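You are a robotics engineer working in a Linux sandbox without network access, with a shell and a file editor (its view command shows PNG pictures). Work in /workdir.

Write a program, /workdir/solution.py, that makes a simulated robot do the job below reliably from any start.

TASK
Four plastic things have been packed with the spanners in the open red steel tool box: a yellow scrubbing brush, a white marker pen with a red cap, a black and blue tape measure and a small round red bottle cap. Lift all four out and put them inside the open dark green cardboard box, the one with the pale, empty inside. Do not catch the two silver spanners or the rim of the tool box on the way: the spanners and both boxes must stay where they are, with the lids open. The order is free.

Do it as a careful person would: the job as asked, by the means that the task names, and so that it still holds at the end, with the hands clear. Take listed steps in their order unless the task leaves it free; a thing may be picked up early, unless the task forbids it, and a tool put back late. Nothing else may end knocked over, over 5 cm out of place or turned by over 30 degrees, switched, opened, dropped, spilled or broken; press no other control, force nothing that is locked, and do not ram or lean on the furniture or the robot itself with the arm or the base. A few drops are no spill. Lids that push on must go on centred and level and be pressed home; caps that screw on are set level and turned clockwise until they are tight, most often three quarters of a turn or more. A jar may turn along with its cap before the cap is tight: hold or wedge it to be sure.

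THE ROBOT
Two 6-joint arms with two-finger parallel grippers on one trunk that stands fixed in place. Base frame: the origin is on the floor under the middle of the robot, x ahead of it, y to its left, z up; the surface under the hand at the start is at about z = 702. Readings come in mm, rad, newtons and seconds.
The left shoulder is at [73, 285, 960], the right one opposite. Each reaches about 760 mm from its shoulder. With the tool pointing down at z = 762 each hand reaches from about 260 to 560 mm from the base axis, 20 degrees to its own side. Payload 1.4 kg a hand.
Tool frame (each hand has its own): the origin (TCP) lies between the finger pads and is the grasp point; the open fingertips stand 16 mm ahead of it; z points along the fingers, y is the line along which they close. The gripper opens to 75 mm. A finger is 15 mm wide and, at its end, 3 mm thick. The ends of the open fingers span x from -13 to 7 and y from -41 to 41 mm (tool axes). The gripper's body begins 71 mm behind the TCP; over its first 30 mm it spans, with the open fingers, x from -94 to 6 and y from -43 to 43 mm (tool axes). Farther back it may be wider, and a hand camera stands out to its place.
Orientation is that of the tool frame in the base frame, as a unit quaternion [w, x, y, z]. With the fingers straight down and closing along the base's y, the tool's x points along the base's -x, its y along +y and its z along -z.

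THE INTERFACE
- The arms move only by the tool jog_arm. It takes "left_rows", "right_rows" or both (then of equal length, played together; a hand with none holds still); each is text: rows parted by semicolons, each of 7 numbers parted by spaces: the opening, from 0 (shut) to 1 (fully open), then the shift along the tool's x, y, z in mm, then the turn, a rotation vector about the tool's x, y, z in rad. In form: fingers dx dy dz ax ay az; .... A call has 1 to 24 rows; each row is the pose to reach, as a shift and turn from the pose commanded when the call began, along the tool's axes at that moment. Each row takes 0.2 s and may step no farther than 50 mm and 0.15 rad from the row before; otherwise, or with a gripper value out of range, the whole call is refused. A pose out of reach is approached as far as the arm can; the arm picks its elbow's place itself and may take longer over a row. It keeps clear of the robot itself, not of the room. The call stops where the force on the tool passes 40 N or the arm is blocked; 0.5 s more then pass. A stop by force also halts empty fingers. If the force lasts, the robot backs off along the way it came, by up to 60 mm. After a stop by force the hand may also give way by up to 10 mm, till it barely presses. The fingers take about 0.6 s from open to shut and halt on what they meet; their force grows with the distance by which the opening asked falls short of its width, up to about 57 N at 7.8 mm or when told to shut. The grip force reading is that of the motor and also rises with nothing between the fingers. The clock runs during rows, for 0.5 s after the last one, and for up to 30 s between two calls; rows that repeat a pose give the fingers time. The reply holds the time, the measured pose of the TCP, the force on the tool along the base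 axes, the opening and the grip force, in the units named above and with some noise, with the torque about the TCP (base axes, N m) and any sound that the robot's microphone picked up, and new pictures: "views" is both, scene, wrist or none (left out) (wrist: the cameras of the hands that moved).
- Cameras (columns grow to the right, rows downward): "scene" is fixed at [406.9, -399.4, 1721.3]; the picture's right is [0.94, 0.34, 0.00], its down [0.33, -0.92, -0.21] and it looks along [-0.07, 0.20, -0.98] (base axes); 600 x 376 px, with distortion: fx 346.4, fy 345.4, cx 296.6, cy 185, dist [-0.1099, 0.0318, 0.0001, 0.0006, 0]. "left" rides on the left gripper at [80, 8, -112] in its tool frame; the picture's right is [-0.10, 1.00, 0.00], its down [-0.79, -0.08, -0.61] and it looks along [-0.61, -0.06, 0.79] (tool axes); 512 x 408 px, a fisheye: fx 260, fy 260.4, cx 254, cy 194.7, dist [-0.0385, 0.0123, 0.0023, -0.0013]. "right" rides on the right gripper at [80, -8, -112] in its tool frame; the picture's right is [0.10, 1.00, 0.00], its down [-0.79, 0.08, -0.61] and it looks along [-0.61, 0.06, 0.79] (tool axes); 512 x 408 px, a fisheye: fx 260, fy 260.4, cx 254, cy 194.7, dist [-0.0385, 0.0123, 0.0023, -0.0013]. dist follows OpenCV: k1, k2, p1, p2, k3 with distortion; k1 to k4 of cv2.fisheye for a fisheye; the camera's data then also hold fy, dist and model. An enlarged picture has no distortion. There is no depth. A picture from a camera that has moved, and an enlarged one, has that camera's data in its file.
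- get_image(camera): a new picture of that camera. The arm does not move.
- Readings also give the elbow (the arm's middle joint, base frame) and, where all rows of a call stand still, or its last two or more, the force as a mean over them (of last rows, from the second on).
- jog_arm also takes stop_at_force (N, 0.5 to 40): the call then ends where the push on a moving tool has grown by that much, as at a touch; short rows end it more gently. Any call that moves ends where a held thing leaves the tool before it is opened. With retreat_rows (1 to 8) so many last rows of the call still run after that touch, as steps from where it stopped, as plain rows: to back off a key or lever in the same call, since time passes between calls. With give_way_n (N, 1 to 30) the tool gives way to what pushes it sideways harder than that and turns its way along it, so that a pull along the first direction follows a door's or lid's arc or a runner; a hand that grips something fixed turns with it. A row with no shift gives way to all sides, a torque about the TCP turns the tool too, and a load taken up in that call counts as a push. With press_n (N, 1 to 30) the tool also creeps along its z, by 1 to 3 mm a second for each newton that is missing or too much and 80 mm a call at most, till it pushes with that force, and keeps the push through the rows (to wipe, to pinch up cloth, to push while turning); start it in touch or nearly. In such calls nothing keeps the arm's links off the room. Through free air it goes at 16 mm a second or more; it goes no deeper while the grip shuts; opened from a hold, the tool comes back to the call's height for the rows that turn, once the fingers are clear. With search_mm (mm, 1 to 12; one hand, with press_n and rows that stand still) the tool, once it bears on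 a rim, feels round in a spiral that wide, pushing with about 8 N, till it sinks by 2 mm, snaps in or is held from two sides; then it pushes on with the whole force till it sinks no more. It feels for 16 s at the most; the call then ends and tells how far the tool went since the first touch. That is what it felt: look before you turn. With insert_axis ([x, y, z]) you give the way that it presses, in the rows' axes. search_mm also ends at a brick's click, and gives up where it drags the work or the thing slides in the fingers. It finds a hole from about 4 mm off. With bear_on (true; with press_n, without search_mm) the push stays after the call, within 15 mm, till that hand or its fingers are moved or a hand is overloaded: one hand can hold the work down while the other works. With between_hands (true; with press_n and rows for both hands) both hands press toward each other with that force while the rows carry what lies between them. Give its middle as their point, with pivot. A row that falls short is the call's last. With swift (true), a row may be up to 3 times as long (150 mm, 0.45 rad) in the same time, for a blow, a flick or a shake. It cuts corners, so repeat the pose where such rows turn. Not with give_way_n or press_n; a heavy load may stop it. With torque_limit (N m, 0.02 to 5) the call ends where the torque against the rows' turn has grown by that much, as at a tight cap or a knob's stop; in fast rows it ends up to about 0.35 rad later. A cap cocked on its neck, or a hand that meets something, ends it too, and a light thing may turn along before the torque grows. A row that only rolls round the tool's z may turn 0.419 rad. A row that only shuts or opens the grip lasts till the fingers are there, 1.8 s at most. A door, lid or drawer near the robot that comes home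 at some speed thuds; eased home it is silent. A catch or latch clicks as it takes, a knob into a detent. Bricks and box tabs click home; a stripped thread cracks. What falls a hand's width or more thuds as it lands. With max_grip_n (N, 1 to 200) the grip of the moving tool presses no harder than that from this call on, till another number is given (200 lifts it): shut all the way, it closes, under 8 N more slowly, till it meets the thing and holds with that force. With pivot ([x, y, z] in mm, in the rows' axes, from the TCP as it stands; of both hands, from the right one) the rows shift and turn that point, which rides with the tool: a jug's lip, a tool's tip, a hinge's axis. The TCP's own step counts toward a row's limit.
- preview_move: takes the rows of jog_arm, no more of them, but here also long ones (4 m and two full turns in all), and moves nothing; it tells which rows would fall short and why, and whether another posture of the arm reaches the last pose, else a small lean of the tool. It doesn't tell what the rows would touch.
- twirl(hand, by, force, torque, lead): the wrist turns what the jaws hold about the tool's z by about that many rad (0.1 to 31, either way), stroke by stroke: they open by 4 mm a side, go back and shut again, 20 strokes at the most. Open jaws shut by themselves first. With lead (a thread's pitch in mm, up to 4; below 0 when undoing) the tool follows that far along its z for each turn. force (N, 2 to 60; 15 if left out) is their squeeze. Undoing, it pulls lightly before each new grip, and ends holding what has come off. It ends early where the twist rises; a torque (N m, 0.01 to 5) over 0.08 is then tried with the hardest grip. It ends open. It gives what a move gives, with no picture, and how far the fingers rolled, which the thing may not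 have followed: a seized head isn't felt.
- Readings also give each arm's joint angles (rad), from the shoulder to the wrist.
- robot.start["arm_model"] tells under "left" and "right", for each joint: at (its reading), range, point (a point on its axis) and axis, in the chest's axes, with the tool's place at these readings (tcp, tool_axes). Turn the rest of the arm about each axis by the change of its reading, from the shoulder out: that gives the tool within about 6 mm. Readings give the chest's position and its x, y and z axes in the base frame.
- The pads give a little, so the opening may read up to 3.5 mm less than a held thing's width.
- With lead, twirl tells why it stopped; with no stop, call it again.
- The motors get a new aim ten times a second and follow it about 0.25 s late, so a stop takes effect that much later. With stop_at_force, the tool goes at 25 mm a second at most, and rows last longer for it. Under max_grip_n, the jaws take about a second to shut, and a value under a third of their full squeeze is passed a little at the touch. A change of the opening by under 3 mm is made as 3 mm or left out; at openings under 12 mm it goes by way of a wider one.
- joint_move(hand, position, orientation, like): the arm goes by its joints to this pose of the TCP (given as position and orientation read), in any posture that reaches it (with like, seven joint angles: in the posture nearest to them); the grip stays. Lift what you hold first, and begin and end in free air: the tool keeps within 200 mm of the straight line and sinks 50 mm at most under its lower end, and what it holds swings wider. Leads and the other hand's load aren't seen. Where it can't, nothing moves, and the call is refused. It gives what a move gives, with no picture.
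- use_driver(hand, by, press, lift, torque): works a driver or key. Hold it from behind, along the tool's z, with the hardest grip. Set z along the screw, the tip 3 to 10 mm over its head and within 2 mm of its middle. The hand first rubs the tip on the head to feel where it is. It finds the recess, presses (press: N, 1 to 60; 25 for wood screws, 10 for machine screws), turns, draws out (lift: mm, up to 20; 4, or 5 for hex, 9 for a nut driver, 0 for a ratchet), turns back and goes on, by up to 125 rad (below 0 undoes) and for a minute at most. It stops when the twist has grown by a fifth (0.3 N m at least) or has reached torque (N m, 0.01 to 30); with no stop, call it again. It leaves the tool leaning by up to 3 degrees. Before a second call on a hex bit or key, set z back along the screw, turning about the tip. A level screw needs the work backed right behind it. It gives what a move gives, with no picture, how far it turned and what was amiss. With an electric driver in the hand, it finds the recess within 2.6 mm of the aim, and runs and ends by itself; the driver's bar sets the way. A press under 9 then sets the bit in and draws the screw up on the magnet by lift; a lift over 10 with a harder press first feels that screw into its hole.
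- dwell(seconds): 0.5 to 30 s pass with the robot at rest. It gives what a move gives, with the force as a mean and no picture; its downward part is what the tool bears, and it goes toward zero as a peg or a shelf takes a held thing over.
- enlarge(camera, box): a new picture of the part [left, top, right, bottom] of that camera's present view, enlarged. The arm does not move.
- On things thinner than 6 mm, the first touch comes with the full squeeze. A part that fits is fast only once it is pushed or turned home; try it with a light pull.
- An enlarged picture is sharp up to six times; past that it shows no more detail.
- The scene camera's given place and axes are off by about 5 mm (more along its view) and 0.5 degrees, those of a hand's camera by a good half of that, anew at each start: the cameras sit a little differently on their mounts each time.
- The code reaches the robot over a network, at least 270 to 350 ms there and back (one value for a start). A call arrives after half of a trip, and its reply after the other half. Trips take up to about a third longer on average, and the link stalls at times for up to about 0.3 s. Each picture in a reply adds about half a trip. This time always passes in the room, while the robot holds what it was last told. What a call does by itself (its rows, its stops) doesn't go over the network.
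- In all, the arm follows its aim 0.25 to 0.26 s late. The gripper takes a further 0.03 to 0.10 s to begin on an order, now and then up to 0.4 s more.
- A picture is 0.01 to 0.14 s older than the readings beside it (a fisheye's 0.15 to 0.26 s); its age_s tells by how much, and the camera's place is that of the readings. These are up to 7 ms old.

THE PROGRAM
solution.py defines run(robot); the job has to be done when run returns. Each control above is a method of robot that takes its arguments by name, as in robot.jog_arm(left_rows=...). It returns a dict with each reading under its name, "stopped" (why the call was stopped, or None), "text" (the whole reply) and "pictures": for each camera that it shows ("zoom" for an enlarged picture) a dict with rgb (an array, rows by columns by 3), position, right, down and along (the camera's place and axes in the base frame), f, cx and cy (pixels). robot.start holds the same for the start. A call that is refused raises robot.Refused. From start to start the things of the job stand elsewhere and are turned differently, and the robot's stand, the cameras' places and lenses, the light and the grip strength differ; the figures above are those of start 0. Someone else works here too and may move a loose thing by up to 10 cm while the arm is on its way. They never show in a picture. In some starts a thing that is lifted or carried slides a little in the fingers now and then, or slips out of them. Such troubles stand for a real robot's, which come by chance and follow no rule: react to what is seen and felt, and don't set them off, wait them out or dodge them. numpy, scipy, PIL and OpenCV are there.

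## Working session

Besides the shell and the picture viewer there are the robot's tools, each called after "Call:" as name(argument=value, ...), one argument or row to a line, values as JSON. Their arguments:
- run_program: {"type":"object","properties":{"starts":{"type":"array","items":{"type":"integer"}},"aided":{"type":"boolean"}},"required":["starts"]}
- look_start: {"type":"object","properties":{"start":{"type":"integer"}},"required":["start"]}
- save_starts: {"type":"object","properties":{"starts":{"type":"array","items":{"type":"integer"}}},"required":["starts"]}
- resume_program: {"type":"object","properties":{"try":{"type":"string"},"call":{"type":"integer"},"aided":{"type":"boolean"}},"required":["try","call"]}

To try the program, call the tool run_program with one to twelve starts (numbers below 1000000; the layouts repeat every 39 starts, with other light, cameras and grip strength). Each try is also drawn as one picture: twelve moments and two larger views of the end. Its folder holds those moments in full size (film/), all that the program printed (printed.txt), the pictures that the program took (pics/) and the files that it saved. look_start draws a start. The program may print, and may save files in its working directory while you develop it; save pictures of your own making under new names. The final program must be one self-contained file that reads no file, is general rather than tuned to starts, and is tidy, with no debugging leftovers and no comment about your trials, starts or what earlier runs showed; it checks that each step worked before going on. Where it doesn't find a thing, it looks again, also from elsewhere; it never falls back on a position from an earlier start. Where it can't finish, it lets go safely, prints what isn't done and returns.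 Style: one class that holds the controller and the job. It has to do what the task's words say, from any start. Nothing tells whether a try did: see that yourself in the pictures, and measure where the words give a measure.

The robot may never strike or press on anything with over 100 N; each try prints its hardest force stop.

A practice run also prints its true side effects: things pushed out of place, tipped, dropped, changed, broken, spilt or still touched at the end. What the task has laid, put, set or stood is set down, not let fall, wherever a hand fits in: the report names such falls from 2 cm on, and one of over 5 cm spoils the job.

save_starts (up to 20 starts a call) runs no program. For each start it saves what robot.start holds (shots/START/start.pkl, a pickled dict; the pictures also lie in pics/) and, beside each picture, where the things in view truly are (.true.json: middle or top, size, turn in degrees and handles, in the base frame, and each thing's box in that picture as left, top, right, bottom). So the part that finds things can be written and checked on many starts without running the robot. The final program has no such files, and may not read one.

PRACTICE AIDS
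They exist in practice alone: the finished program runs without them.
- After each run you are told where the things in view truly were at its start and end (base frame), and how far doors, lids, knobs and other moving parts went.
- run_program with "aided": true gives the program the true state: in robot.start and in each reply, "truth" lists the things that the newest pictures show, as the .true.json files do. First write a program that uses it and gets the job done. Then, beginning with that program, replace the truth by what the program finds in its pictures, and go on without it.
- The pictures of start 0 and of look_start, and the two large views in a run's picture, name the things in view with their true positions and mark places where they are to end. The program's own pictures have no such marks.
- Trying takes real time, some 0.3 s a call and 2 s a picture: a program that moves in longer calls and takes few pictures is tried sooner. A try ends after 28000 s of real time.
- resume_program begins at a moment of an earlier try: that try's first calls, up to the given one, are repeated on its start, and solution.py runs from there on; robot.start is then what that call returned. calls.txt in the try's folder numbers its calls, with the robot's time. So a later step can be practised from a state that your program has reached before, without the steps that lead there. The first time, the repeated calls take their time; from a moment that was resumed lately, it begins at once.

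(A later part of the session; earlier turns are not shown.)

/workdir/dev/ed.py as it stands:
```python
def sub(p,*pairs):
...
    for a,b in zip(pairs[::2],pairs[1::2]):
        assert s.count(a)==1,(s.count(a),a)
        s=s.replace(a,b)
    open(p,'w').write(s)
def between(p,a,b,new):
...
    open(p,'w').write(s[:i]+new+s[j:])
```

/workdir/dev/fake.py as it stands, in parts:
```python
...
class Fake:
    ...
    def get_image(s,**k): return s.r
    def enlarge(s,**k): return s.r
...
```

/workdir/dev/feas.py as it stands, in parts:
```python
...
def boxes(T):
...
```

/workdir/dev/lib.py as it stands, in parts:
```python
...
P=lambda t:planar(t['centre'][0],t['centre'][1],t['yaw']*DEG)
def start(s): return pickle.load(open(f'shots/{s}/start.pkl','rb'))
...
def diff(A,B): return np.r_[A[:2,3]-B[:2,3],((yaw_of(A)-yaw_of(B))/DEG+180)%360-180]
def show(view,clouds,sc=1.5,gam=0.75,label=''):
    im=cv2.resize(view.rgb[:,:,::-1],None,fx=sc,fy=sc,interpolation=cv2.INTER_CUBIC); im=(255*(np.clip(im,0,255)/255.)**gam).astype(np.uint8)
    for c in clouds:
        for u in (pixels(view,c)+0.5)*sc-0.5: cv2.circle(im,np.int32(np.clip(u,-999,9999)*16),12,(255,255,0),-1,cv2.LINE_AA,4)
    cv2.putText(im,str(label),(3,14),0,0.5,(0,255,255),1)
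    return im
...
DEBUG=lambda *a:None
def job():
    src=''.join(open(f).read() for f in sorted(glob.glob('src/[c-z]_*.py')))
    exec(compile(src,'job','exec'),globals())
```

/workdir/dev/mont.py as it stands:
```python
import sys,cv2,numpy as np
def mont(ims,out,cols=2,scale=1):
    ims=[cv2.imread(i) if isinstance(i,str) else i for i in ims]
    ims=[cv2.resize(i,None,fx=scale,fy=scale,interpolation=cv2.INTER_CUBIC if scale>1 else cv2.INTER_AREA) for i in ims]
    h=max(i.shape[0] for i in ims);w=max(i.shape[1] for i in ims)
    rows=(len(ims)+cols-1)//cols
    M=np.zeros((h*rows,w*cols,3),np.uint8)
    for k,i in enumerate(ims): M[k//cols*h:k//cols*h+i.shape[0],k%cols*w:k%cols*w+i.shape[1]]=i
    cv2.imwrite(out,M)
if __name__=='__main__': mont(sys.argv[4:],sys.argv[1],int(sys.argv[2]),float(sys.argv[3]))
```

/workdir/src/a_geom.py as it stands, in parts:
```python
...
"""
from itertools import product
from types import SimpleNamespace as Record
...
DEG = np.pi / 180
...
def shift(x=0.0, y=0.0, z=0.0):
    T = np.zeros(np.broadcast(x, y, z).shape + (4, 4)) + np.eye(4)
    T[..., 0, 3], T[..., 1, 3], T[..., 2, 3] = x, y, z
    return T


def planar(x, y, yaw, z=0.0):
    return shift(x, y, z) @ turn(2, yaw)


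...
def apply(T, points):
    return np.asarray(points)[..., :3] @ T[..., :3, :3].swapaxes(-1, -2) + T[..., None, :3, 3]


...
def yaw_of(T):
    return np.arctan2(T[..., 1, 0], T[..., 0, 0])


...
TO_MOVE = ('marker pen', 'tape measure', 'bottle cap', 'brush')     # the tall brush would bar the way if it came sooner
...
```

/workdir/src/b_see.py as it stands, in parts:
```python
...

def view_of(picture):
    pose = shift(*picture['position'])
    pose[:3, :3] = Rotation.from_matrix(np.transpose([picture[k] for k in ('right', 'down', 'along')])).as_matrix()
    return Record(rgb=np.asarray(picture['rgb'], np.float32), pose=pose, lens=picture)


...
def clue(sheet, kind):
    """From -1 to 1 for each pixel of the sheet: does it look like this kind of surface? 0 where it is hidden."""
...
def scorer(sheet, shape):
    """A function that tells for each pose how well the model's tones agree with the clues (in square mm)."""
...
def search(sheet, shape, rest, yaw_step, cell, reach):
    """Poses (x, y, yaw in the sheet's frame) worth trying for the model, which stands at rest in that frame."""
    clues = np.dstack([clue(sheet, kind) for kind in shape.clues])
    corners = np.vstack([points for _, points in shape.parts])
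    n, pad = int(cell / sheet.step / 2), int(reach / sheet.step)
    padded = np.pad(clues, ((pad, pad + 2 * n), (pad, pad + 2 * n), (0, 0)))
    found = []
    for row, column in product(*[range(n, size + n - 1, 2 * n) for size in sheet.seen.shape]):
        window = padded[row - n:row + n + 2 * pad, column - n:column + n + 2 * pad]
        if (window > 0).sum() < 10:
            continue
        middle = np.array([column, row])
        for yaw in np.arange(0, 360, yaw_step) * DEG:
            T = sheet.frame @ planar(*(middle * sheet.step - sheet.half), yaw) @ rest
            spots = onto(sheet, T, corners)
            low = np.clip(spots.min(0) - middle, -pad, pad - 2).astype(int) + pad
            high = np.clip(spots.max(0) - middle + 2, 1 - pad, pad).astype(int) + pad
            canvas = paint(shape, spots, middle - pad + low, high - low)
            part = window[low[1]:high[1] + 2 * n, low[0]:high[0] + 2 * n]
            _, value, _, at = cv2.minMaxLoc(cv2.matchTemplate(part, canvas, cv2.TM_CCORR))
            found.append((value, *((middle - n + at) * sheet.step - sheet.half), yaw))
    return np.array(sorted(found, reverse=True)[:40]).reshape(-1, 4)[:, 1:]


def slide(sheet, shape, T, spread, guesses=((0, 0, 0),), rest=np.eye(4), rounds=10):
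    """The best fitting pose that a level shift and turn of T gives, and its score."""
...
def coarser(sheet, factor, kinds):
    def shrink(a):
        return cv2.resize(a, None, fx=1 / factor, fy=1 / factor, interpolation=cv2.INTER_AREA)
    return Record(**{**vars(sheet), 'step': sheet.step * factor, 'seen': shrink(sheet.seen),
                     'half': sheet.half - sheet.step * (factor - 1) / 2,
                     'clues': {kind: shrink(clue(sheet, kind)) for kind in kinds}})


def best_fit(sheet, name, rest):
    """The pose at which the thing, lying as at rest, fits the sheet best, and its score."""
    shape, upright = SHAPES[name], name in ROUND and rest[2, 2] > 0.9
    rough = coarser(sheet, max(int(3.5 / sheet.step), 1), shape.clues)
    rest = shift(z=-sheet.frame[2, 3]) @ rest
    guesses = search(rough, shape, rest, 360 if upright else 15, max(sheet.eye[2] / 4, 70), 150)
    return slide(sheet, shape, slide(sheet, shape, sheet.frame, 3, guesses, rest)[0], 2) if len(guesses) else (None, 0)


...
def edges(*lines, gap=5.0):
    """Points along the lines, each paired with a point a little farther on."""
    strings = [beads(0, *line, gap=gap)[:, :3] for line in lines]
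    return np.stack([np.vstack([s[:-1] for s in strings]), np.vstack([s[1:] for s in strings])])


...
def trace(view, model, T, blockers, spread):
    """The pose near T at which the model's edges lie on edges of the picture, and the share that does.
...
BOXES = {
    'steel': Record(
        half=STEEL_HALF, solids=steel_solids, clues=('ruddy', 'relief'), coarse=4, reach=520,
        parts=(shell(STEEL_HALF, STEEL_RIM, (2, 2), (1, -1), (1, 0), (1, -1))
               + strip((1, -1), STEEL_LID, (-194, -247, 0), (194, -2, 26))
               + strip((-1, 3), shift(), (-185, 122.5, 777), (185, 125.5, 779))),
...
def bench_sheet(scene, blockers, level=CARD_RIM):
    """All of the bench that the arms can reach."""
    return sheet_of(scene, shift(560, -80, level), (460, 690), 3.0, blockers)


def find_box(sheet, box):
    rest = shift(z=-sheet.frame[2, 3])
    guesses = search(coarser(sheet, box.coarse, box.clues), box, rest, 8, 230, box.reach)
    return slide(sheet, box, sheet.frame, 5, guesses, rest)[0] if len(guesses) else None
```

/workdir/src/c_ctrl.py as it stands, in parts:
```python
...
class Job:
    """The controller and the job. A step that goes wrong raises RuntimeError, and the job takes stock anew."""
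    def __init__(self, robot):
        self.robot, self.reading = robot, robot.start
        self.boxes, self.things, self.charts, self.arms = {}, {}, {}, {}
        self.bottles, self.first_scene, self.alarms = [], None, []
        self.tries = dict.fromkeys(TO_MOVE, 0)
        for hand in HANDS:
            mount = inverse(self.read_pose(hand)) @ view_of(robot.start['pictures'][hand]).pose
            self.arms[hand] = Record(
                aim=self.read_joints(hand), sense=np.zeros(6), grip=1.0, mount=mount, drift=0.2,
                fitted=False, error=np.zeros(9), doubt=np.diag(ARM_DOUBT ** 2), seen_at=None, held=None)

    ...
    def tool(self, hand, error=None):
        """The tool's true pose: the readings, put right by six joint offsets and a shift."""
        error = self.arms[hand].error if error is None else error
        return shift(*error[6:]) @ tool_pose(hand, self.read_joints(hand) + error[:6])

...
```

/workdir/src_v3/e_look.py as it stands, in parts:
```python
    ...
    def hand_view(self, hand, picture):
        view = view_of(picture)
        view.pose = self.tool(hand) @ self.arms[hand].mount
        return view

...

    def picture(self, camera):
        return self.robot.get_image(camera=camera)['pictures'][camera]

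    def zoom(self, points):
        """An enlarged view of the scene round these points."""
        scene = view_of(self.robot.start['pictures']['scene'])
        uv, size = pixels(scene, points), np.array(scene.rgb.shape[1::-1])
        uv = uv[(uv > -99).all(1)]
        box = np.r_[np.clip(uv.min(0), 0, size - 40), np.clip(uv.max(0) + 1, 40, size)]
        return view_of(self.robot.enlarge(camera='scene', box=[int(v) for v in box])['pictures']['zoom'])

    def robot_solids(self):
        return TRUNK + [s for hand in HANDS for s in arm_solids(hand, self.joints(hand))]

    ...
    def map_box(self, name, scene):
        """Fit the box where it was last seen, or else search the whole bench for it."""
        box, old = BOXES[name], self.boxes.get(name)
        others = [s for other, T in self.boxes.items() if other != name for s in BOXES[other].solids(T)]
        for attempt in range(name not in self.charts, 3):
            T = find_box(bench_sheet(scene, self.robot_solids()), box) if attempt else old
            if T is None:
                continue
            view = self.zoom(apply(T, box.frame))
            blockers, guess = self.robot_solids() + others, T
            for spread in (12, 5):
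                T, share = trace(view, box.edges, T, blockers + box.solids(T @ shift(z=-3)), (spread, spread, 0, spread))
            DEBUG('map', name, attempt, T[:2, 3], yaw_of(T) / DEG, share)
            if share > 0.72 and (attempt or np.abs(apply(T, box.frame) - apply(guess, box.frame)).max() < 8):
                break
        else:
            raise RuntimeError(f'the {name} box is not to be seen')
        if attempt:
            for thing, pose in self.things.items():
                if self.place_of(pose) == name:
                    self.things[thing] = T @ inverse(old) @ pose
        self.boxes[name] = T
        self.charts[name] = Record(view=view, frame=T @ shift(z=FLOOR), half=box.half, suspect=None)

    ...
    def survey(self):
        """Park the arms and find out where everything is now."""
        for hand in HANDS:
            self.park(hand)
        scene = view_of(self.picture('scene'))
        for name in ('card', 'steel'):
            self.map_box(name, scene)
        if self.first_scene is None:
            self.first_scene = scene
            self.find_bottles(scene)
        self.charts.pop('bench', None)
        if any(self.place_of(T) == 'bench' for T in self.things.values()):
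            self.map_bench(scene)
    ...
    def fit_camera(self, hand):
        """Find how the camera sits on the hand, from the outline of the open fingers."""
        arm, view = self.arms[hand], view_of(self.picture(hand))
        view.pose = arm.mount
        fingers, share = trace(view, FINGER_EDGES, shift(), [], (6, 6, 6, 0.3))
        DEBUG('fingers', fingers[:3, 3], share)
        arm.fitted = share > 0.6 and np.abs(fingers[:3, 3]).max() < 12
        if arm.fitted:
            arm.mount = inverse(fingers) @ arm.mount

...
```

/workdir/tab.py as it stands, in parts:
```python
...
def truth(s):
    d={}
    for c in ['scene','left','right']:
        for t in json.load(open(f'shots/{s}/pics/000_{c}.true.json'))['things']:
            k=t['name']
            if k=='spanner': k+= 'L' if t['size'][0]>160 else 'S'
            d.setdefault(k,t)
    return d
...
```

```bash
cd /workdir && cat src/f_act.py; cat dev/lib.py dev/wrap.py dev/build.py dev/ed.py; ls dev
```

```text
    # ------------------------------------------------------------------------------------- taking and putting

    def holds(self, hand):
        held = self.arms[hand].held
        return held is not None and 0.55 * held.hold.width < self.opening(hand) < held.hold.width + 7

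    def reach_for(self, name, hand, tool, path):
        """Bring the hand to the tool pose, which is meant for the thing where it is believed to be now."""
        planned = self.things[name]

        def look(picture):
            self.watch_things(hand, picture, name)
            change = self.things[name] @ inverse(planned)
            if name in ROUND and planned[2, 2] > 0.9:
                change = shift(*(self.things[name] - planned)[:3, 3])
            q = joints_for(hand, change @ tool)
            if self.room_now(hand, name)(q).min() < 2:
                raise RuntimeError(f'there is no room at the {name}')
            return q

        path, room = self.approach(hand, path, self.place_of(planned), look, name)
        self.follow(hand, path, room, speed=12)
        self.settle(hand, path[-1], 2.2)
        miss = (inverse(tool_pose(hand, path[-1])) @ self.tool(hand))[:3, 3]
        if np.linalg.norm(miss) > 9:
            raise RuntimeError(f'the {hand} hand does not get to the {name}')
        return miss

    def take(self, grasp, path):
        hand, name = grasp.hand, grasp.name
        miss = self.reach_for(name, hand, grasp.tool, path)
        self.set_grip(hand, 0, max_grip_n=SHAPES[name].force)
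        grasp.origin, grasp.carried = self.things.pop(name), shift(-miss[0], 0, -miss[2]) @ grasp.carried
        self.arms[hand].held = grasp
        DEBUG('grip', name, self.opening(hand), miss)
        if not self.holds(hand):
            self.let_go(hand, grasp.origin)
            del self.things[name]
            raise RuntimeError(f'the {hand} hand did not get hold of the {name}')

    def check_hold(self, hand):
        if not self.holds(hand):
            raise RuntimeError(f'the {self.arms[hand].held.name} has slipped out of the hand')

    def put(self, hand, thing, path):
        """Carry what the hand holds along the path, and lower it till it stands at the pose thing."""
        name, q, goal = self.arms[hand].held.name, path[-1], tool_pose(hand, path[-1])
        path, room = self.approach(hand, path, self.place_of(thing), lambda picture: self.check_hold(hand) or q)
        path = resample(path, 2)
        above = max((tool_pose(hand, path)[:, 2, 3] > goal[2, 3] + SLIDE + 4).sum(), 2)
        self.follow(hand, path[:above], room, speed=12)
        self.settle(hand, path[above - 1], 3.5)
        self.check_hold(hand)
        self.follow(hand, [*path[above - 1:], joints_for(hand, shift(z=-4) @ goal)], speed=7)
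        DEBUG('put', name, (self.tool(hand) - goal)[:3, 3], self.reading[hand + '_wrist_force'], self.opening(hand))
        self.relieve(hand)
        self.check_hold(hand)
        self.let_go(hand, shift(*(self.tool(hand) - goal)[:2, 3]) @ thing)

    def let_go(self, hand, thing):
        """Open the fingers, with the thing at that pose, and take the hand away."""
        arm = self.arms[hand]
        held, arm.held = arm.held, None
        self.things[held.name] = thing
        self.set_grip(hand, max(held.hold.width, self.opening(hand)) + 12)
        self.park(hand, 'packed' if self.place_of(thing) == 'card' else held.name)

    def move(self, options, later=()):
        """Take a thing and set it down elsewhere. Both paths are planned first, so as not to linger with it."""
        for _ in range(4):
            way = self.leave_room(options, later)[0] if later else options[0]
            grasp, hand = way.grasp, way.grasp.hand
            DEBUG('move', grasp.name, hand, grasp.cost, way.cost, 'width', grasp.hold.width, 'to', way.thing[:3, 3])
            self.make_ready(hand, grasp.opening)
            path = self.route(hand, self.joints(hand), grasp.q, self.room_now(hand, grasp.name))
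            carry = None if path is None else self.route(hand, grasp.q, way.q, self.room_with(grasp), loaded=True)
            if carry is not None:
                self.take(grasp, path)
                fade = np.clip(1 - np.arange(len(carry)) / 8, 0, 1)[:, None]
                return self.put(hand, way.thing, carry + fade * (self.joints(hand) - carry[0]))
            options = [other for other in options if other.grasp is not grasp] or options[1:] or options
        raise RuntimeError(f'there is no clear path for the {grasp.name}')

    def drag(self, way):
        """Press the shut fingertips on the thing's top and slide it to where it is easier to take."""
        hand, name, before = way.hand, way.name, self.things[way.name]
        DEBUG('drag', name, hand, way.cost, way.after, (way.thing - before)[:2, 3], np.arccos(-way.tools[[0, -1], 2, 2]) / DEG)
        self.make_ready(hand, 0)
        above = shift(z=HOVER) @ way.tools
        self.reach_for(name, hand, above[0], self.path_to(hand, joints_for(hand, above[0]), self.room_now(hand, name)))
        offset = shift(*np.outer((self.things[name] - before)[:3, 3], np.linspace(1, 0, len(above))))
        stroke = joints_for(hand, offset @ shift(z=-PRESS) @ way.tools)
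        for path in ([self.joints(hand), stroke[0]], stroke, [stroke[-1], joints_for(hand, shift(z=HOVER) @ above[-1])]):
            self.follow(hand, path, speed=6)
        self.things[name] = way.thing
        self.park(hand, name)
        del self.things[name]       # the next survey finds where it has really got to

    def make_ready(self, hand, opening):
        self.get_bearings(hand)
        self.park(other_than(hand))
        self.set_grip(hand, opening, max_grip_n=200 if opening else 10)

    def free_hands(self):
        """After a mishap: set down again, where it was taken, what a hand still holds."""
        for hand, arm in self.arms.items():
            if self.holds(hand):
                goal = joints_for(hand, arm.held.origin @ inverse(arm.held.carried))
                self.put(hand, arm.held.origin, self.path_to(hand, goal, self.room_now(hand), loaded=True))
            arm.held = None

    # ----------------------------------------------------------------------------------------------- the job

    def left_over(self):
        return [name for name in TO_MOVE if name not in self.things or self.place_of(self.things[name]) != 'card']

    def work_on(self, name, later):
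        """One step toward getting this thing into the green box; False if there is none."""
        packed = [other for other in TO_MOVE if other not in self.left_over()]
        options, patient, first = self.options(name, 'card'), self.tries[name] < 4, None
        if not options or patient and options[0].grasp.cost > AWKWARD:
            first = self.best_shift(name, options[0].cost + 4 if options else CLASH)
        if not first and not options:
            first = patient and self.best_repacking(name, packed)
            for rise in (8, 19, 26, 33):    # with no floor left, it goes on top of a low thing
                options = options or self.options(name, 'card', rise=rise)
            first = first or not options and self.best_shift(name, CLASH, packed)
        if first:
            self.drag(first) if hasattr(first, 'tools') else self.move([first])
        elif options:
            self.move(options, later)
        return bool(first or options)

    def advance(self):
        """Work on the first thing that allows it; one that has given trouble goes to the back."""
        todo = sorted(self.left_over(), key=lambda name: self.tries[name] // 4)
        for name in todo:
            self.tries[name] += 1
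            if name in self.things and self.work_on(name, [other for other in todo if other != name]):
                return

    def take_stock(self):
        self.free_hands()
        self.survey()

    def succeeds(self, step):
        try:
            step()
        except (RuntimeError, ValueError, cv2.error, self.robot.Refused) as trouble:
            print('Trouble:', trouble)
            DEBUG(traceback.format_exc(-3) if not isinstance(trouble, RuntimeError) else '')
            return False
        return True

    def run(self):
        self.succeeds(self.set_out)
        mishaps = 0
        while mishaps < 4:
            mishaps = 0 if self.succeeds(self.take_stock) else mishaps + 1
            if not mishaps:
                if all(self.tries[name] >= 8 for name in self.left_over()):
                    break
                self.succeeds(self.advance)
        for hand in HANDS:
            self.succeeds(lambda: self.withdraw(hand))
        left = self.left_over()
        print('Not in the green box: ' + ', '.join(left) if left else 'All four things are in the green box.')

    def withdraw(self, hand):
        """Lower what the hand may still hold as far as there is room, let go of it, and park."""
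        held = self.arms[hand].held
        if self.holds(hand):
            path = joints_for(hand, shift(z=-np.arange(0.0, 400, 2)) @ self.tool(hand))
            gap = self.room_now(hand)(path).min(1)
            free = np.cumprod((gap > min(gap[0] - 1, 6)) & (self.slack(hand, path) > 0)).sum()
            self.follow(hand, path[:max(free, 2)], speed=10)
            self.let_go(hand, self.tool(hand) @ held.carried)
        self.park(hand)


def run(robot):
    Job(robot).run()
import sys,time,pickle,glob,os; sys.path.insert(0,'dev'); sys.path.insert(0,'.')
from tab import truth,starts
from mont import mont
for f in ['a_geom','b_see']:
    if os.path.exists(f'src/{f}.py'): exec(compile(open(f'src/{f}.py').read(),f'src/{f}.py','exec'))
np.set_printoptions(precision=1,suppress=True,linewidth=170)
NM={'tape measure':'tape measure','marker pen':'marker pen','bottle cap':'lid','brush':'scrubbing brush','long spanner':'spannerL','short spanner':'spannerS'}
P=lambda t:planar(t['centre'][0],t['centre'][1],t['yaw']*DEG)
def start(s): return pickle.load(open(f'shots/{s}/start.pkl','rb'))
def load(run): return pickle.load(open(f'runs/{run}/log.pkl','rb'))
def xyy(T): return np.r_[T[:2,3],yaw_of(T)]
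def diff(A,B): return np.r_[A[:2,3]-B[:2,3],((yaw_of(A)-yaw_of(B))/DEG+180)%360-180]
def show(view,clouds,sc=1.5,gam=0.75,label=''):
    im=cv2.resize(view.rgb[:,:,::-1],None,fx=sc,fy=sc,interpolation=cv2.INTER_CUBIC); im=(255*(np.clip(im,0,255)/255.)**gam).astype(np.uint8)
    for c in clouds:
        for u in (pixels(view,c)+0.5)*sc-0.5: cv2.circle(im,np.int32(np.clip(u,-999,9999)*16),12,(255,255,0),-1,cv2.LINE_AA,4)
    cv2.putText(im,str(label),(3,14),0,0.5,(0,255,255),1)
    return im
S6=[0,1,2,8,18,22,26,28,29,33,34,37]
def pics(run):
    d={}
    for n,k,r,t in load(run):
        if r.get('pictures') and n!='start':
            for c,p in r['pictures'].items(): d[t if t!='park' else 'park'+c]=(p,r)
    return d
DEBUG=lambda *a:None
def job():
    src=''.join(open(f).read() for f in sorted(glob.glob('src/[c-z]_*.py')))
    exec(compile(src,'job','exec'),globals())

import pickle, time, traceback, copy
np.set_printoptions(precision=1, suppress=True, linewidth=170)
_G = Record(job=None, rec=None)
def DEBUG(*a):
    with open('debug.txt', 'a') as f:
        print(f'[{len(_G.rec.log) - 1} {_G.job.reading["time_s"]:.0f}s]', *[round(float(x), 2) if isinstance(x, (float, np.floating)) else x for x in a], file=f)
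class Rec:
    def __init__(s, r): s.r = r; s.start = r.start; s.Refused = r.Refused; s.log = [('start', {}, r.start, None)]
    def __getattr__(s, n):
        def f(**k):
            J = _G.job
            state = copy.deepcopy({key: getattr(J, key) for key in ('boxes', 'things', 'bottles', 'arms')})
            rep = getattr(s.r, n)(**k); s.log.append((n, k, rep, state)); return rep
        return f
def run(robot):
    R = _G.rec = Rec(robot); J = _G.job = Job(R); t0 = time.time(); c0 = time.process_time()
    def say(*a): DEBUG('PRINT', *a); __import__('builtins').print(*a)
    globals()['print'] = lambda *a, **k: __import__('builtins').print(*a, **k) if k else say(*a)
    try:
        J.run()
    except Exception:
        say(traceback.format_exc()[-700:])
    finally:
        DEBUG('end real', round(time.time() - t0), 'cpu', round(time.process_time() - c0))
        pickle.dump(R.log, open('log.pkl', 'wb'))
"""python dev/build.py dev|final"""
import sys,glob,re
src=''.join(open(f).read() for f in sorted(glob.glob('/workdir/src/*.py')))
if sys.argv[1]=='final':
    src=re.sub(r'^ *DEBUG\(.*\n','',src,flags=re.M)
else:
    src+=open('/workdir/dev/wrap.py').read()
open('/workdir/solution.py','w').write(src);compile(src,'s','exec');print(len(src.splitlines()),'lines')
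def sub(p,*pairs):
    p='/workdir/src/'+p.replace('.py','')+'.py';s=open(p).read()
    for a,b in zip(pairs[::2],pairs[1::2]):
        assert s.count(a)==1,(s.count(a),a)
        s=s.replace(a,b)
    open(p,'w').write(s)
def between(p,a,b,new):
    p='/workdir/src/'+p.replace('.py','')+'.py';s=open(p).read();i=s.index(a);j=s.index(b,i) if b else len(s)
    open(p,'w').write(s[:i]+new+s[j:])
base.py
build.py
calls.py
cam.py
collect.py
ed.py
fake.py
feas.py
feas2.py
hard.py
held.py
lastpic.py
lib.py
mont.py
odd.py
p1.py
p2.py
p3.py
reg0.py
rep.py
sum.py
t_bot.py
t_bot2.py
t_bot3.py
t_box.py
t_box2.py
t_clue.py
t_clue2.py
t_clue3.py
t_drags.py
t_elb.py
t_fing.py
t_fing2.py
t_fit.py
t_gap.py
t_grasp.py
t_hard.py
t_hunt.py
t_lying.py
t_paths.py
t_plan.py
t_put.py
t_reg.py
t_route.py
t_sheet.py
t_shift.py
t_show.py
t_slip.py
t_start.py
t_state.py
t_tape.py
t_trace.py
t_vis.py
t_x.py
wire.py
wrap.py
```

```bash
cd /workdir && for f in t_box2 t_hunt t_start t_shift odd rep lastpic; do echo "=== $f"; cat dev/$f.py; done; cat tab.py; ls runs | tr '\n' ' '; ls shots | wc -l
```

```text
=== t_box2
from lib import *
out=pickle.load(open('v/boxes.pkl','rb'));ims=[]
for s in map(int,sys.argv[1:]):
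    v=view_of(start(s)['pictures']['scene']);T=truth(s)
    im=show(v,[apply(out[s,k],BOXES[k].edges[0]) for k in BOXES],2.5,label=s)
    c=pixels(v,np.array([(np.array(T['red tool box']['centre'])+T['green brake pad box']['centre'])/2]))[0]*2.5
    x,y=np.clip(c-[330,260],0,np.array(im.shape[1::-1])-[660,520]).astype(int);ims.append(im[y:y+520,x:x+660])
mont(ims,'v/a.png',3)
import cProfile
cProfile.run("g=box_guesses(v,BOXES['card']);fit_box(v,BOXES['card'],g,4,1.0)",'/tmp/p')
import pstats;pstats.Stats('/tmp/p').sort_stats('tottime').print_stats(5)
=== t_hunt
from rep import *
ims=[]
for run,idx in (('009_start41',(61,78,111,130,184,204)),('009_start103',(84,102,141)),('009_start18',None)):
    L=load(run)
    if idx is None: idx=[i-1 for i in range(len(L)) if L[i][0]=='enlarge' and L[i-1][0]=='enlarge'][-3:]
    for i in idx:
        J,c,v=pic(L,i);C=J.boxes['card'];J.things={}
        J.charts['card']=Record(view=v,frame=C@shift(z=FLOOR),half=CARD_HALF,suspect=None)
        t=time.time();fx=J.robot_solids()+J.surroundings(None,TO_FIND)[1:];J.seek('card',v,fx)
        out=[]
        for k,T in J.things.items():
            sh=sheet_of(v,shift(*T[:3,3]),(120,120),1.0,J.robot_solids()+J.surroundings(None,(k,))[1:]);out.append((k[:4],round(float(judge(sh,SHAPES[k],T)[2]),2)))
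        print(run,i,round(time.time()-t,1),out)
        im=show(v,[apply(T,corners_of(k)) for k,T in J.things.items()],1.5,0.7,i);u=pixels(v,C[:3,3]+[0,0,720-C[2,3]])*1.5
        ims.append(cv2.getRectSubPix(im,(380,380),(float(u[0]),float(u[1]))))
mont(ims,'v/a.png',4)
=== t_start
from lib import *
import lib; lib.job(); from lib import *
r=[]
for s in map(int,sys.argv[2:]):
    T=truth(s)
    if sys.argv[1]=='steel':
        J=Job(Record(start=start(s)));v=view_of(J.robot.start['pictures']['scene'])
        S=find_box(bench_sheet(v,J.robot_solids()),BOXES['steel']);e=diff(S,P(T['red tool box']));r.append(f'{s}:{e[0]:.0f},{e[1]:.0f},{e[2]:.0f}')
    else:
        L=load(f'006_start{s}');d=pics(f'006_start{s}');J=Job(Record(start=L[0][2]));J.reading=[r for n,k,r,t in L if n=='jog_arm' and t in ('','park')][-1];A=pickle.load(open('v/boxes.pkl','rb'))[s];J.boxes={'steel':A['steel1'],'card':A['card1']};t=time.time()
        J.find_bottles(view_of(d['scene'][0]));print(s,T['fuel bottle cap']['centre'] if 'fuel bottle cap' in T else None,[b[:2,3] for b in J.bottles],round(time.time()-t))
print(' '.join(r))
=== t_shift
"""offline: play the job's decisions on true layouts"""
from t_plan import *
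for s in map(int,sys.argv[1:]):
    J=setup(s);print(s,end=' ');t=time.time()
    def move(options,later=()):
        w,c=J.leave_room(options,later) if later else (options[0],0);g=w.grasp;J.arms[g.hand].seen_at=g.q;p=J.place_of(J.things[g.name]);J.things[g.name]=w.thing
        z=level_of(g.name,w.thing)-FLOOR
        print(f'| {"clash " if c>100 else ""}{g.name[:4]} {g.hand[0]}{g.hold.width:.0f} {g.cost:.0f}+{w.cost-g.cost:.0f}'+(' RELAY' if J.place_of(w.thing)=='steel' else ' REPACK' if p=='card' else '')+(f' RISE{z:.0f}' if z>1 else ''),end=' ')
    def drag(w):
        print(f'| drag {w.name[:4]} {w.hand[0]} {w.cost:.0f}>{w.after:.0f}',end=' ');J.things[w.name]=w.thing
    J.move,J.drag=move,drag
    while not all(J.tries[n]>=8 for n in J.left_over()): J.advance()
    print('LEFT' if J.left_over() else '',J.left_over() or '',f'{time.time()-t:.0f}s',flush=True)
=== odd
"""only what is out of the ordinary"""
import sys,re,glob,numpy as np
for d in sys.argv[1:]:
  for f in sorted(glob.glob(f'/workdir/runs/{d}*/debug.txt')):
    out=[]
    for l in open(f):
        l=re.sub(r' +',' ',l.rstrip());m=re.match(r'\[(\d+) \d+s\] (\w+) ?(.*)',l)
        if not m:
            if l and not l.startswith('['): out.append('\n'+l[:150])
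            continue
        i,k,r=m.groups();v=re.search(r'\[([^\]]*)\]',r)
        if k in('grip','put'):
            v=np.array(v[1].split(),float)
            if np.abs(v).max()>(3.5 if k=='grip' else 6): out.append(f'{i}:{k} {r.split()[0]} {v.round().astype(int)}')
        elif k in('move','drag'):
            w=r.split();h=[x for x in w if x in('left','right')][0];j=w.index(h);out.append(f'{i}:{k[0].upper()}{w[0][:4]}{h[0].upper()}{float(w[j+1]):.0f}/{float(w[j+2]):.0f}')
        elif k=='PRINT' and 'All four' not in r: out.append(f'{i}:!'+r.replace('Trouble: the ','').replace('arm was stopped: stopped in','')[:60])
        elif k=='pack' and float(r.split()[-1])>100: out.append('clash')
        elif k=='register' and 'failed' in r: out.append(f'{i}:regfail')
        elif k=='box' and float(r.split()[-1])<0.75: out.append(f'{i}:box{r}')
        elif k=='end': out.append(r)
    print(f.split('/')[-2][9:],' '.join(out))
=== rep
from lib import *
import lib; lib.job(); from lib import *
import copy
def at(L,i):
    """Job as it stood just before call i+1 (after all that was computed from call i), with the readings of call i"""
    J=Job(Record(start=L[0][2]));vars(J).update(copy.deepcopy(L[min(i+1,len(L)-1)][3]))
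    J.reading=[r for n,k,r,t in L[:i+1] if 'right_position' in r][-1]
    for h in HANDS:
        if L[i][3] and L[i][3]['arms'][h].held and not J.arms[h].held: J.arms[h].held=L[i][3]['arms'][h].held
    return J
def pic(L,i):
    J=at(L,i);c,p=list(L[i][2]['pictures'].items())[-1]
    return J,c,(J.hand_view(c,p) if c in HANDS else view_of(p))
def overlay(L,i,sc=1):
    J,c,v=pic(L,i);cl=[apply(T,corners_of(k)) for k,T in J.things.items()]+[apply(T,BOXES[k].edges[0,::2]) for k,T in J.boxes.items()]
    if c in HANDS and J.arms[c].held: cl.append(apply(J.tool(c)@J.arms[c].held.carried,corners_of(J.arms[c].held.name)))
    return show(v,cl,sc,0.7,i)
if __name__=='__main__':
    L=load(sys.argv[1]);mont([overlay(L,int(i),0.85 if L[int(i)][0]=='enlarge' else 1) for i in sys.argv[2:]],'v/a.png',3)
=== lastpic
"""last zoom of the green box (with believed poses) for several runs"""
from rep import *
ims=[]
for r in sys.argv[1:]:
    L=load(r);idx=[i for i,e in enumerate(L) if e[0]=='get_image' and e[1]['camera']=='scene'][-1]+1
    J,c,v=pic(L,idx);ims.append(show(v,[],0.85,0.7,r))
mont(ims,'v/a.png',3)
import json,pickle,os,glob,numpy as np
def truth(s):
    d={}
    for c in ['scene','left','right']:
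        for t in json.load(open(f'shots/{s}/pics/000_{c}.true.json'))['things']:
            k=t['name']
            if k=='spanner': k+= 'L' if t['size'][0]>160 else 'S'
            d.setdefault(k,t)
    return d
starts=sorted(int(x) for x in os.listdir('shots'))
if __name__=='__main__':
  for s in starts:
    d=truth(s); st=pickle.load(open(f'shots/{s}/start.pkl','rb'))
    print('==',s,'L',st['left_position'],'R',st['right_position'],'chest',st['chest position'],'cam',st['pictures']['scene']['position'], st['pictures']['scene']['f'])
    for k in sorted(d):
        t=d[k]
        if 'latch' in k: continue
        print('   ',k,t['centre'],t.get('size'),t.get('yaw'),t.get('tilt'),t.get('foot_top_z'),t.get('now',''),t.get('axis',''))
003_start3 004_start3 005_start3 006_start0 006_start1 006_start18 006_start2 006_start22 006_start26 006_start28 006_start29 006_start33 006_start34 006_start37 006_start8 007_start0 008_start18 008_start41 009_start103 009_start18 009_start41 010_start41 010_start44 010_start47 010_start55 010_start67 010_start68 011_start47 011_start55 011_start59 011_start65 011_start68 011_start71 011_start72 011_start73 011_start75 011_start77 012_start107 012_start110 012_start111 012_start49 012_start50 012_start57 012_start59 012_start61 012_start63 012_start64 012_start75 012_start94 78
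```

```bash
cd /workdir; ls runs/012_start75 2>/dev/null || ls runs | tail -3
```

```text
calls.txt
debug.txt
film
film.png
log.pkl
pics
printed.txt
solution.py
```

```bash
cd /workdir && cp -r src src_v4 && cat > /tmp/t1.py <<'E'
from lib import *
def cast(p):
    rgb=np.float32(p['rgb'][::3,::3]).reshape(-1,3)
    l=np.log(rgb[(rgb.min(1)>30)&(rgb.max(1)<250)]); t=l-l[:,1:2]
    usual=np.zeros(3)
    for reach in (0.45,0.15): usual=np.median(t[np.abs(t-usual).max(1)<reach],0)
    return usual[[0,2]],(np.abs(t-usual).max(1)<0.15).sum()/len(rgb)
R=np.array([[np.r_[cast(start(s)['pictures'][c])] for c in ('scene','left','right')] for s in starts])
np.set_printoptions(precision=3)
print(R.mean(0),R.min(0),R.max(0),R.std(0),sep='\n')
print(np.corrcoef(R[:,:,:2].reshape(len(R),-1).T))
E
PYTHONPATH=dev python /tmp/t1.py
```

```text
Traceback (most recent call last):
  File "/tmp/t1.py", line 1, in <module>
    from lib import *
  File "/workdir/dev/lib.py", line 3, in <module>
    from mont import mont
  File "/workdir/dev/mont.py", line 1, in <module>
    import sys,cv2,numpy as np
ModuleNotFoundError: No module named 'cv2'
```

```bash
cd /workdir && printf '#!/bin/bash\ncd /workdir; PYTHONPATH=$PYTHONPATH:/workdir/dev exec python "$@"\n' > py && chmod +x py && cat > /tmp/e.py <<'E'
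from ed import *
sub('b_see','''def view_of(picture):
''','''DAYLIGHT = np.array([0.03, 0, -0.06])       # the tint of bench and floor for which the clues are laid out


def balance_of(picture):
    """Gains that take a camera's colour cast off, told from the greyish surfaces that fill most of its picture."""
    rgb = np.float32(picture['rgb'][::3, ::3]).reshape(-1, 3)
    rgb = rgb[(rgb.min(1) > 30) & (rgb.max(1) < 250)]
    tints, usual = np.log(rgb / rgb[:, 1:2]), np.zeros(3)
    for reach in (0.45, 0.15):
        usual = np.median(np.vstack([usual, tints[np.abs(tints - usual).max(1) < reach]]), axis=0)
    return np.float32(np.exp(DAYLIGHT - usual))


def view_of(picture, balance=1):
''',"rgb=np.asarray(picture['rgb'], np.float32), pose","rgb=np.float32(picture['rgb']) * balance, pose",
'''sorted(found, reverse=True)[:40]).reshape(-1, 4)[:, 1:]''','''sorted(found, reverse=True)[:200]).reshape(-1, 4)[:, 1:]''',
'''max(sheet.eye[2] / 4, 70), 150)''','''max(sheet.eye[2] / 4, 70), 150)[:40]''')
between('b_see','def find_box(',None,'''def box_guesses(sheet, box):
    """Poses at which the box may stand, the likeliest first."""
    rest = shift(z=-sheet.frame[2, 3])
    guesses = search(coarser(sheet, box.coarse, box.clues), box, rest, 8, 230, box.reach)
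    while len(guesses):
        T = slide(sheet, box, sheet.frame, 5, guesses[:40], rest)[0]
        yield T
        away = apply(sheet.frame @ planar(*guesses.T) @ rest, box.frame) - apply(T, box.frame)
        guesses = guesses[1:][np.linalg.norm(away[1:], axis=-1).max(-1) > 70]
''')
sub('c_ctrl','''        self.tries = dict.fromkeys(TO_MOVE, 0)
''','''        self.tries = dict.fromkeys(TO_MOVE, 0)
        self.balance = {camera: balance_of(picture) for camera, picture in robot.start['pictures'].items()}
''')
sub('e_look','''        view = view_of(picture)
        view.pose = self.tool(hand) @ self.arms[hand].mount
''','''        view = view_of(picture, self.balance[hand])
        view.pose = self.tool(hand) @ self.arms[hand].mount
''',
'''    def picture(self, camera):
        return self.robot.get_image(camera=camera)['pictures'][camera]
''','''    def view(self, camera):
        return view_of(self.robot.get_image(camera=camera)['pictures'][camera], self.balance[camera])
''',
'''        return view_of(self.robot.enlarge(camera='scene', box=[int(v) for v in box])['pictures']['zoom'])
''','''        reply = self.robot.enlarge(camera='scene', box=[int(v) for v in box])
        return view_of(reply['pictures']['zoom'], self.balance['scene'])
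''',
'''        scene = view_of(self.robot.start['pictures']['scene'])
        steel = find_box(bench_sheet(scene, self.robot_solids()), BOXES['steel'])
        if steel is not None:
            self.boxes['steel'] = steel
''','''        scene = view_of(self.robot.start['pictures']['scene'], self.balance['scene'])
        for T in islice(box_guesses(bench_sheet(scene, self.robot_solids()), BOXES['steel']), 1):
            self.boxes['steel'] = T
''',
'''        for attempt in range(name not in self.charts, 3):
            T = find_box(bench_sheet(scene, self.robot_solids()), box) if attempt else old
            if T is None:
                continue
            view = self.zoom(apply(T, box.frame))
            blockers, guess = self.robot_solids() + others, T
            for spread in (12, 5):
                T, share = trace(view, box.edges, T, blockers + box.solids(T @ shift(z=-3)), (spread, spread, 0, spread))
            DEBUG('map', name, attempt, T[:2, 3], yaw_of(T) / DEG, share)
            if share > 0.72 and (attempt or np.abs(apply(T, box.frame) - apply(guess, box.frame)).max() < 8):
                break
        else:
            raise RuntimeError(f'the {name} box is not to be seen')
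        if attempt:
''','''        guesses = islice(box_guesses(bench_sheet(scene, self.robot_solids()), box), 6)
        for guess in chain([old] * (name in self.charts), guesses):
            T, view = guess, self.zoom(apply(guess, box.frame))
            for spread in (12, 5):
                blockers = self.robot_solids() + others + box.solids(T @ shift(z=-3))
                T, share = trace(view, box.edges, T, blockers, (spread, spread, 0, spread))
            DEBUG('map', name, guess is not old, T[:2, 3], yaw_of(T) / DEG, share)
            if share > 0.72 and (guess is not old or np.abs(apply(T, box.frame) - apply(old, box.frame)).max() < 8):
                break
        else:
            raise RuntimeError(f'the {name} box is not to be seen')
        if guess is not old:
''',
"scene = view_of(self.picture('scene'))","scene = self.view('scene')",
"arm, view = self.arms[hand], view_of(self.picture(hand))","arm, view = self.arms[hand], self.view(hand)")
sub('a_geom','from itertools import product','from itertools import chain, islice, product')
E
./py /tmp/e.py && cat > dev/t_boxes.py <<'E'
"""rank of the true green box among the guesses, at saved starts (arms not parked)"""
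from lib import *
import lib; lib.job(); from lib import *
from multiprocessing import Pool
def one(s):
    T=truth(s);J=Job(Record(start=start(s)));out=[]
    for bal in (1,J.balance['scene']):
        v=view_of(J.robot.start['pictures']['scene'],bal);sh=bench_sheet(v,J.robot_solids())
        for k,n in (('card','green brake pad box'),('steel','red tool box')):
            if n not in T: out.append('?');continue
            for i,G in enumerate(islice(box_guesses(sh,BOXES[k]),6)):
                e=diff(G,P(T[n]))
                if np.abs(e[:2]).max()<22 and abs(e[2])<6: out.append(i);break
            else: out.append('X')
    return s,out
with Pool(2) as p:
    for s,o in p.imap(one,starts):
        if any(o): print(s,s%39,o,flush=True)
E
time ./py dev/t_boxes.py
```

```text
1 1 [3, 0, 3, 0]
2 2 ['X', 0, 'X', 0]
9 9 ['X', 0, 'X', 0]
21 21 [3, 0, 'X', 0]
22 22 ['X', 0, 'X', 0]
26 26 [2, 0, 5, 0]
33 33 [1, 0, 1, 0]
50 11 ['X', 0, 0, 0]
1002 27 [1, 0, 1, 0]
1006 31 [0, 'X', 0, 0]
1008 33 ['X', 0, 'X', 0]
1012 37 [2, 0, 2, 0]
1013 38 ['X', 0, 'X', 0]
1015 1 ['X', 0, 'X', 0]
1025 11 [0, 0, 0, 'X']
1028 14 [0, 1, 0, 'X']
1032 18 [0, 3, 0, 'X']
1033 19 [0, 0, 1, 0]
1036 22 [0, 4, 0, 'X']
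1039 25 [2, 0, 0, 0]
real	3m45.266s
user	7m6.144s
sys	0m1.669s
```

```bash
cd /workdir && cat > /tmp/t1.py <<'E'
from lib import *
import lib; lib.job(); from lib import *
ims=[]
for s in (1025,1028,1032,1036,1006,50):
    T=truth(s);J=Job(Record(start=start(s)))
    v=view_of(J.robot.start['pictures']['scene'],J.balance['scene']);sh=bench_sheet(v,J.robot_solids())
    b=BOXES['steel'];G=list(islice(box_guesses(sh,b),3));sc=scorer(sh,b)
    tr=P(T['red tool box'])
    print(s,J.balance['scene'].round(2)*100,[(diff(g,tr),int(sc(g[None])[0])) for g in G],slide(sh,b,tr,4)[1])
    ims.append(show(v,[apply(G[0],b.edges[0])],1,0.7,s))
    ims.append(cv2.resize(np.uint8(np.repeat((clue(sh,'ruddy')*127+128)[::-1,::-1].T[...,None],3,2)),(600,376)))
mont(ims,'v/a.png',4)
E
./py /tmp/t1.py
```

```text
1025 [100. 100. 101.] [(array([10.5,  2.3,  0.1]), 115577), (array([-29. ,  92.4, -92.7]), 86212), (array([81.9, 85.5, 86.4]), 85165)] 116685.54
1028 [101. 100.  94.] [(array([81.1, 56.1, 89.9]), 97568), (array([ -3.8, -25.5,  -4.6]), 100707), (array([ 13.9, -24.8,   4.9]), 97529)] 129605.2
1032 [ 96. 100.  99.] [(array([62.1, 31.9, 90.6]), 17916), (array([  2.2,  88.8, 158.8]), 15580), (array([ 71.9, 180.9,  84.3]), 13925)] 12781.294
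1036 [105. 100.  96.] [(array([ -0.5, -30.9,   0. ]), 82773), (array([ 13.8, -22.8,   7.6]), 75583), (array([60.8, 70.6, 90. ]), 72043)] 93730.11
1006 [108. 100.  94.] [(array([-14.3, -24.5,   0.1]), 104139), (array([ -4.6, -21.1,   6. ]), 99131), (array([-100.4,   49.3,  -96.9]), 81058)] 129978.266
50 [ 85. 100. 112.] [(array([  7.4, -14.6,  -0.2]), 114698), (array([ 10.1,  94.6, 177.4]), 80398), (array([69.8, 46.5, 91. ]), 76212)] 114803.23
```

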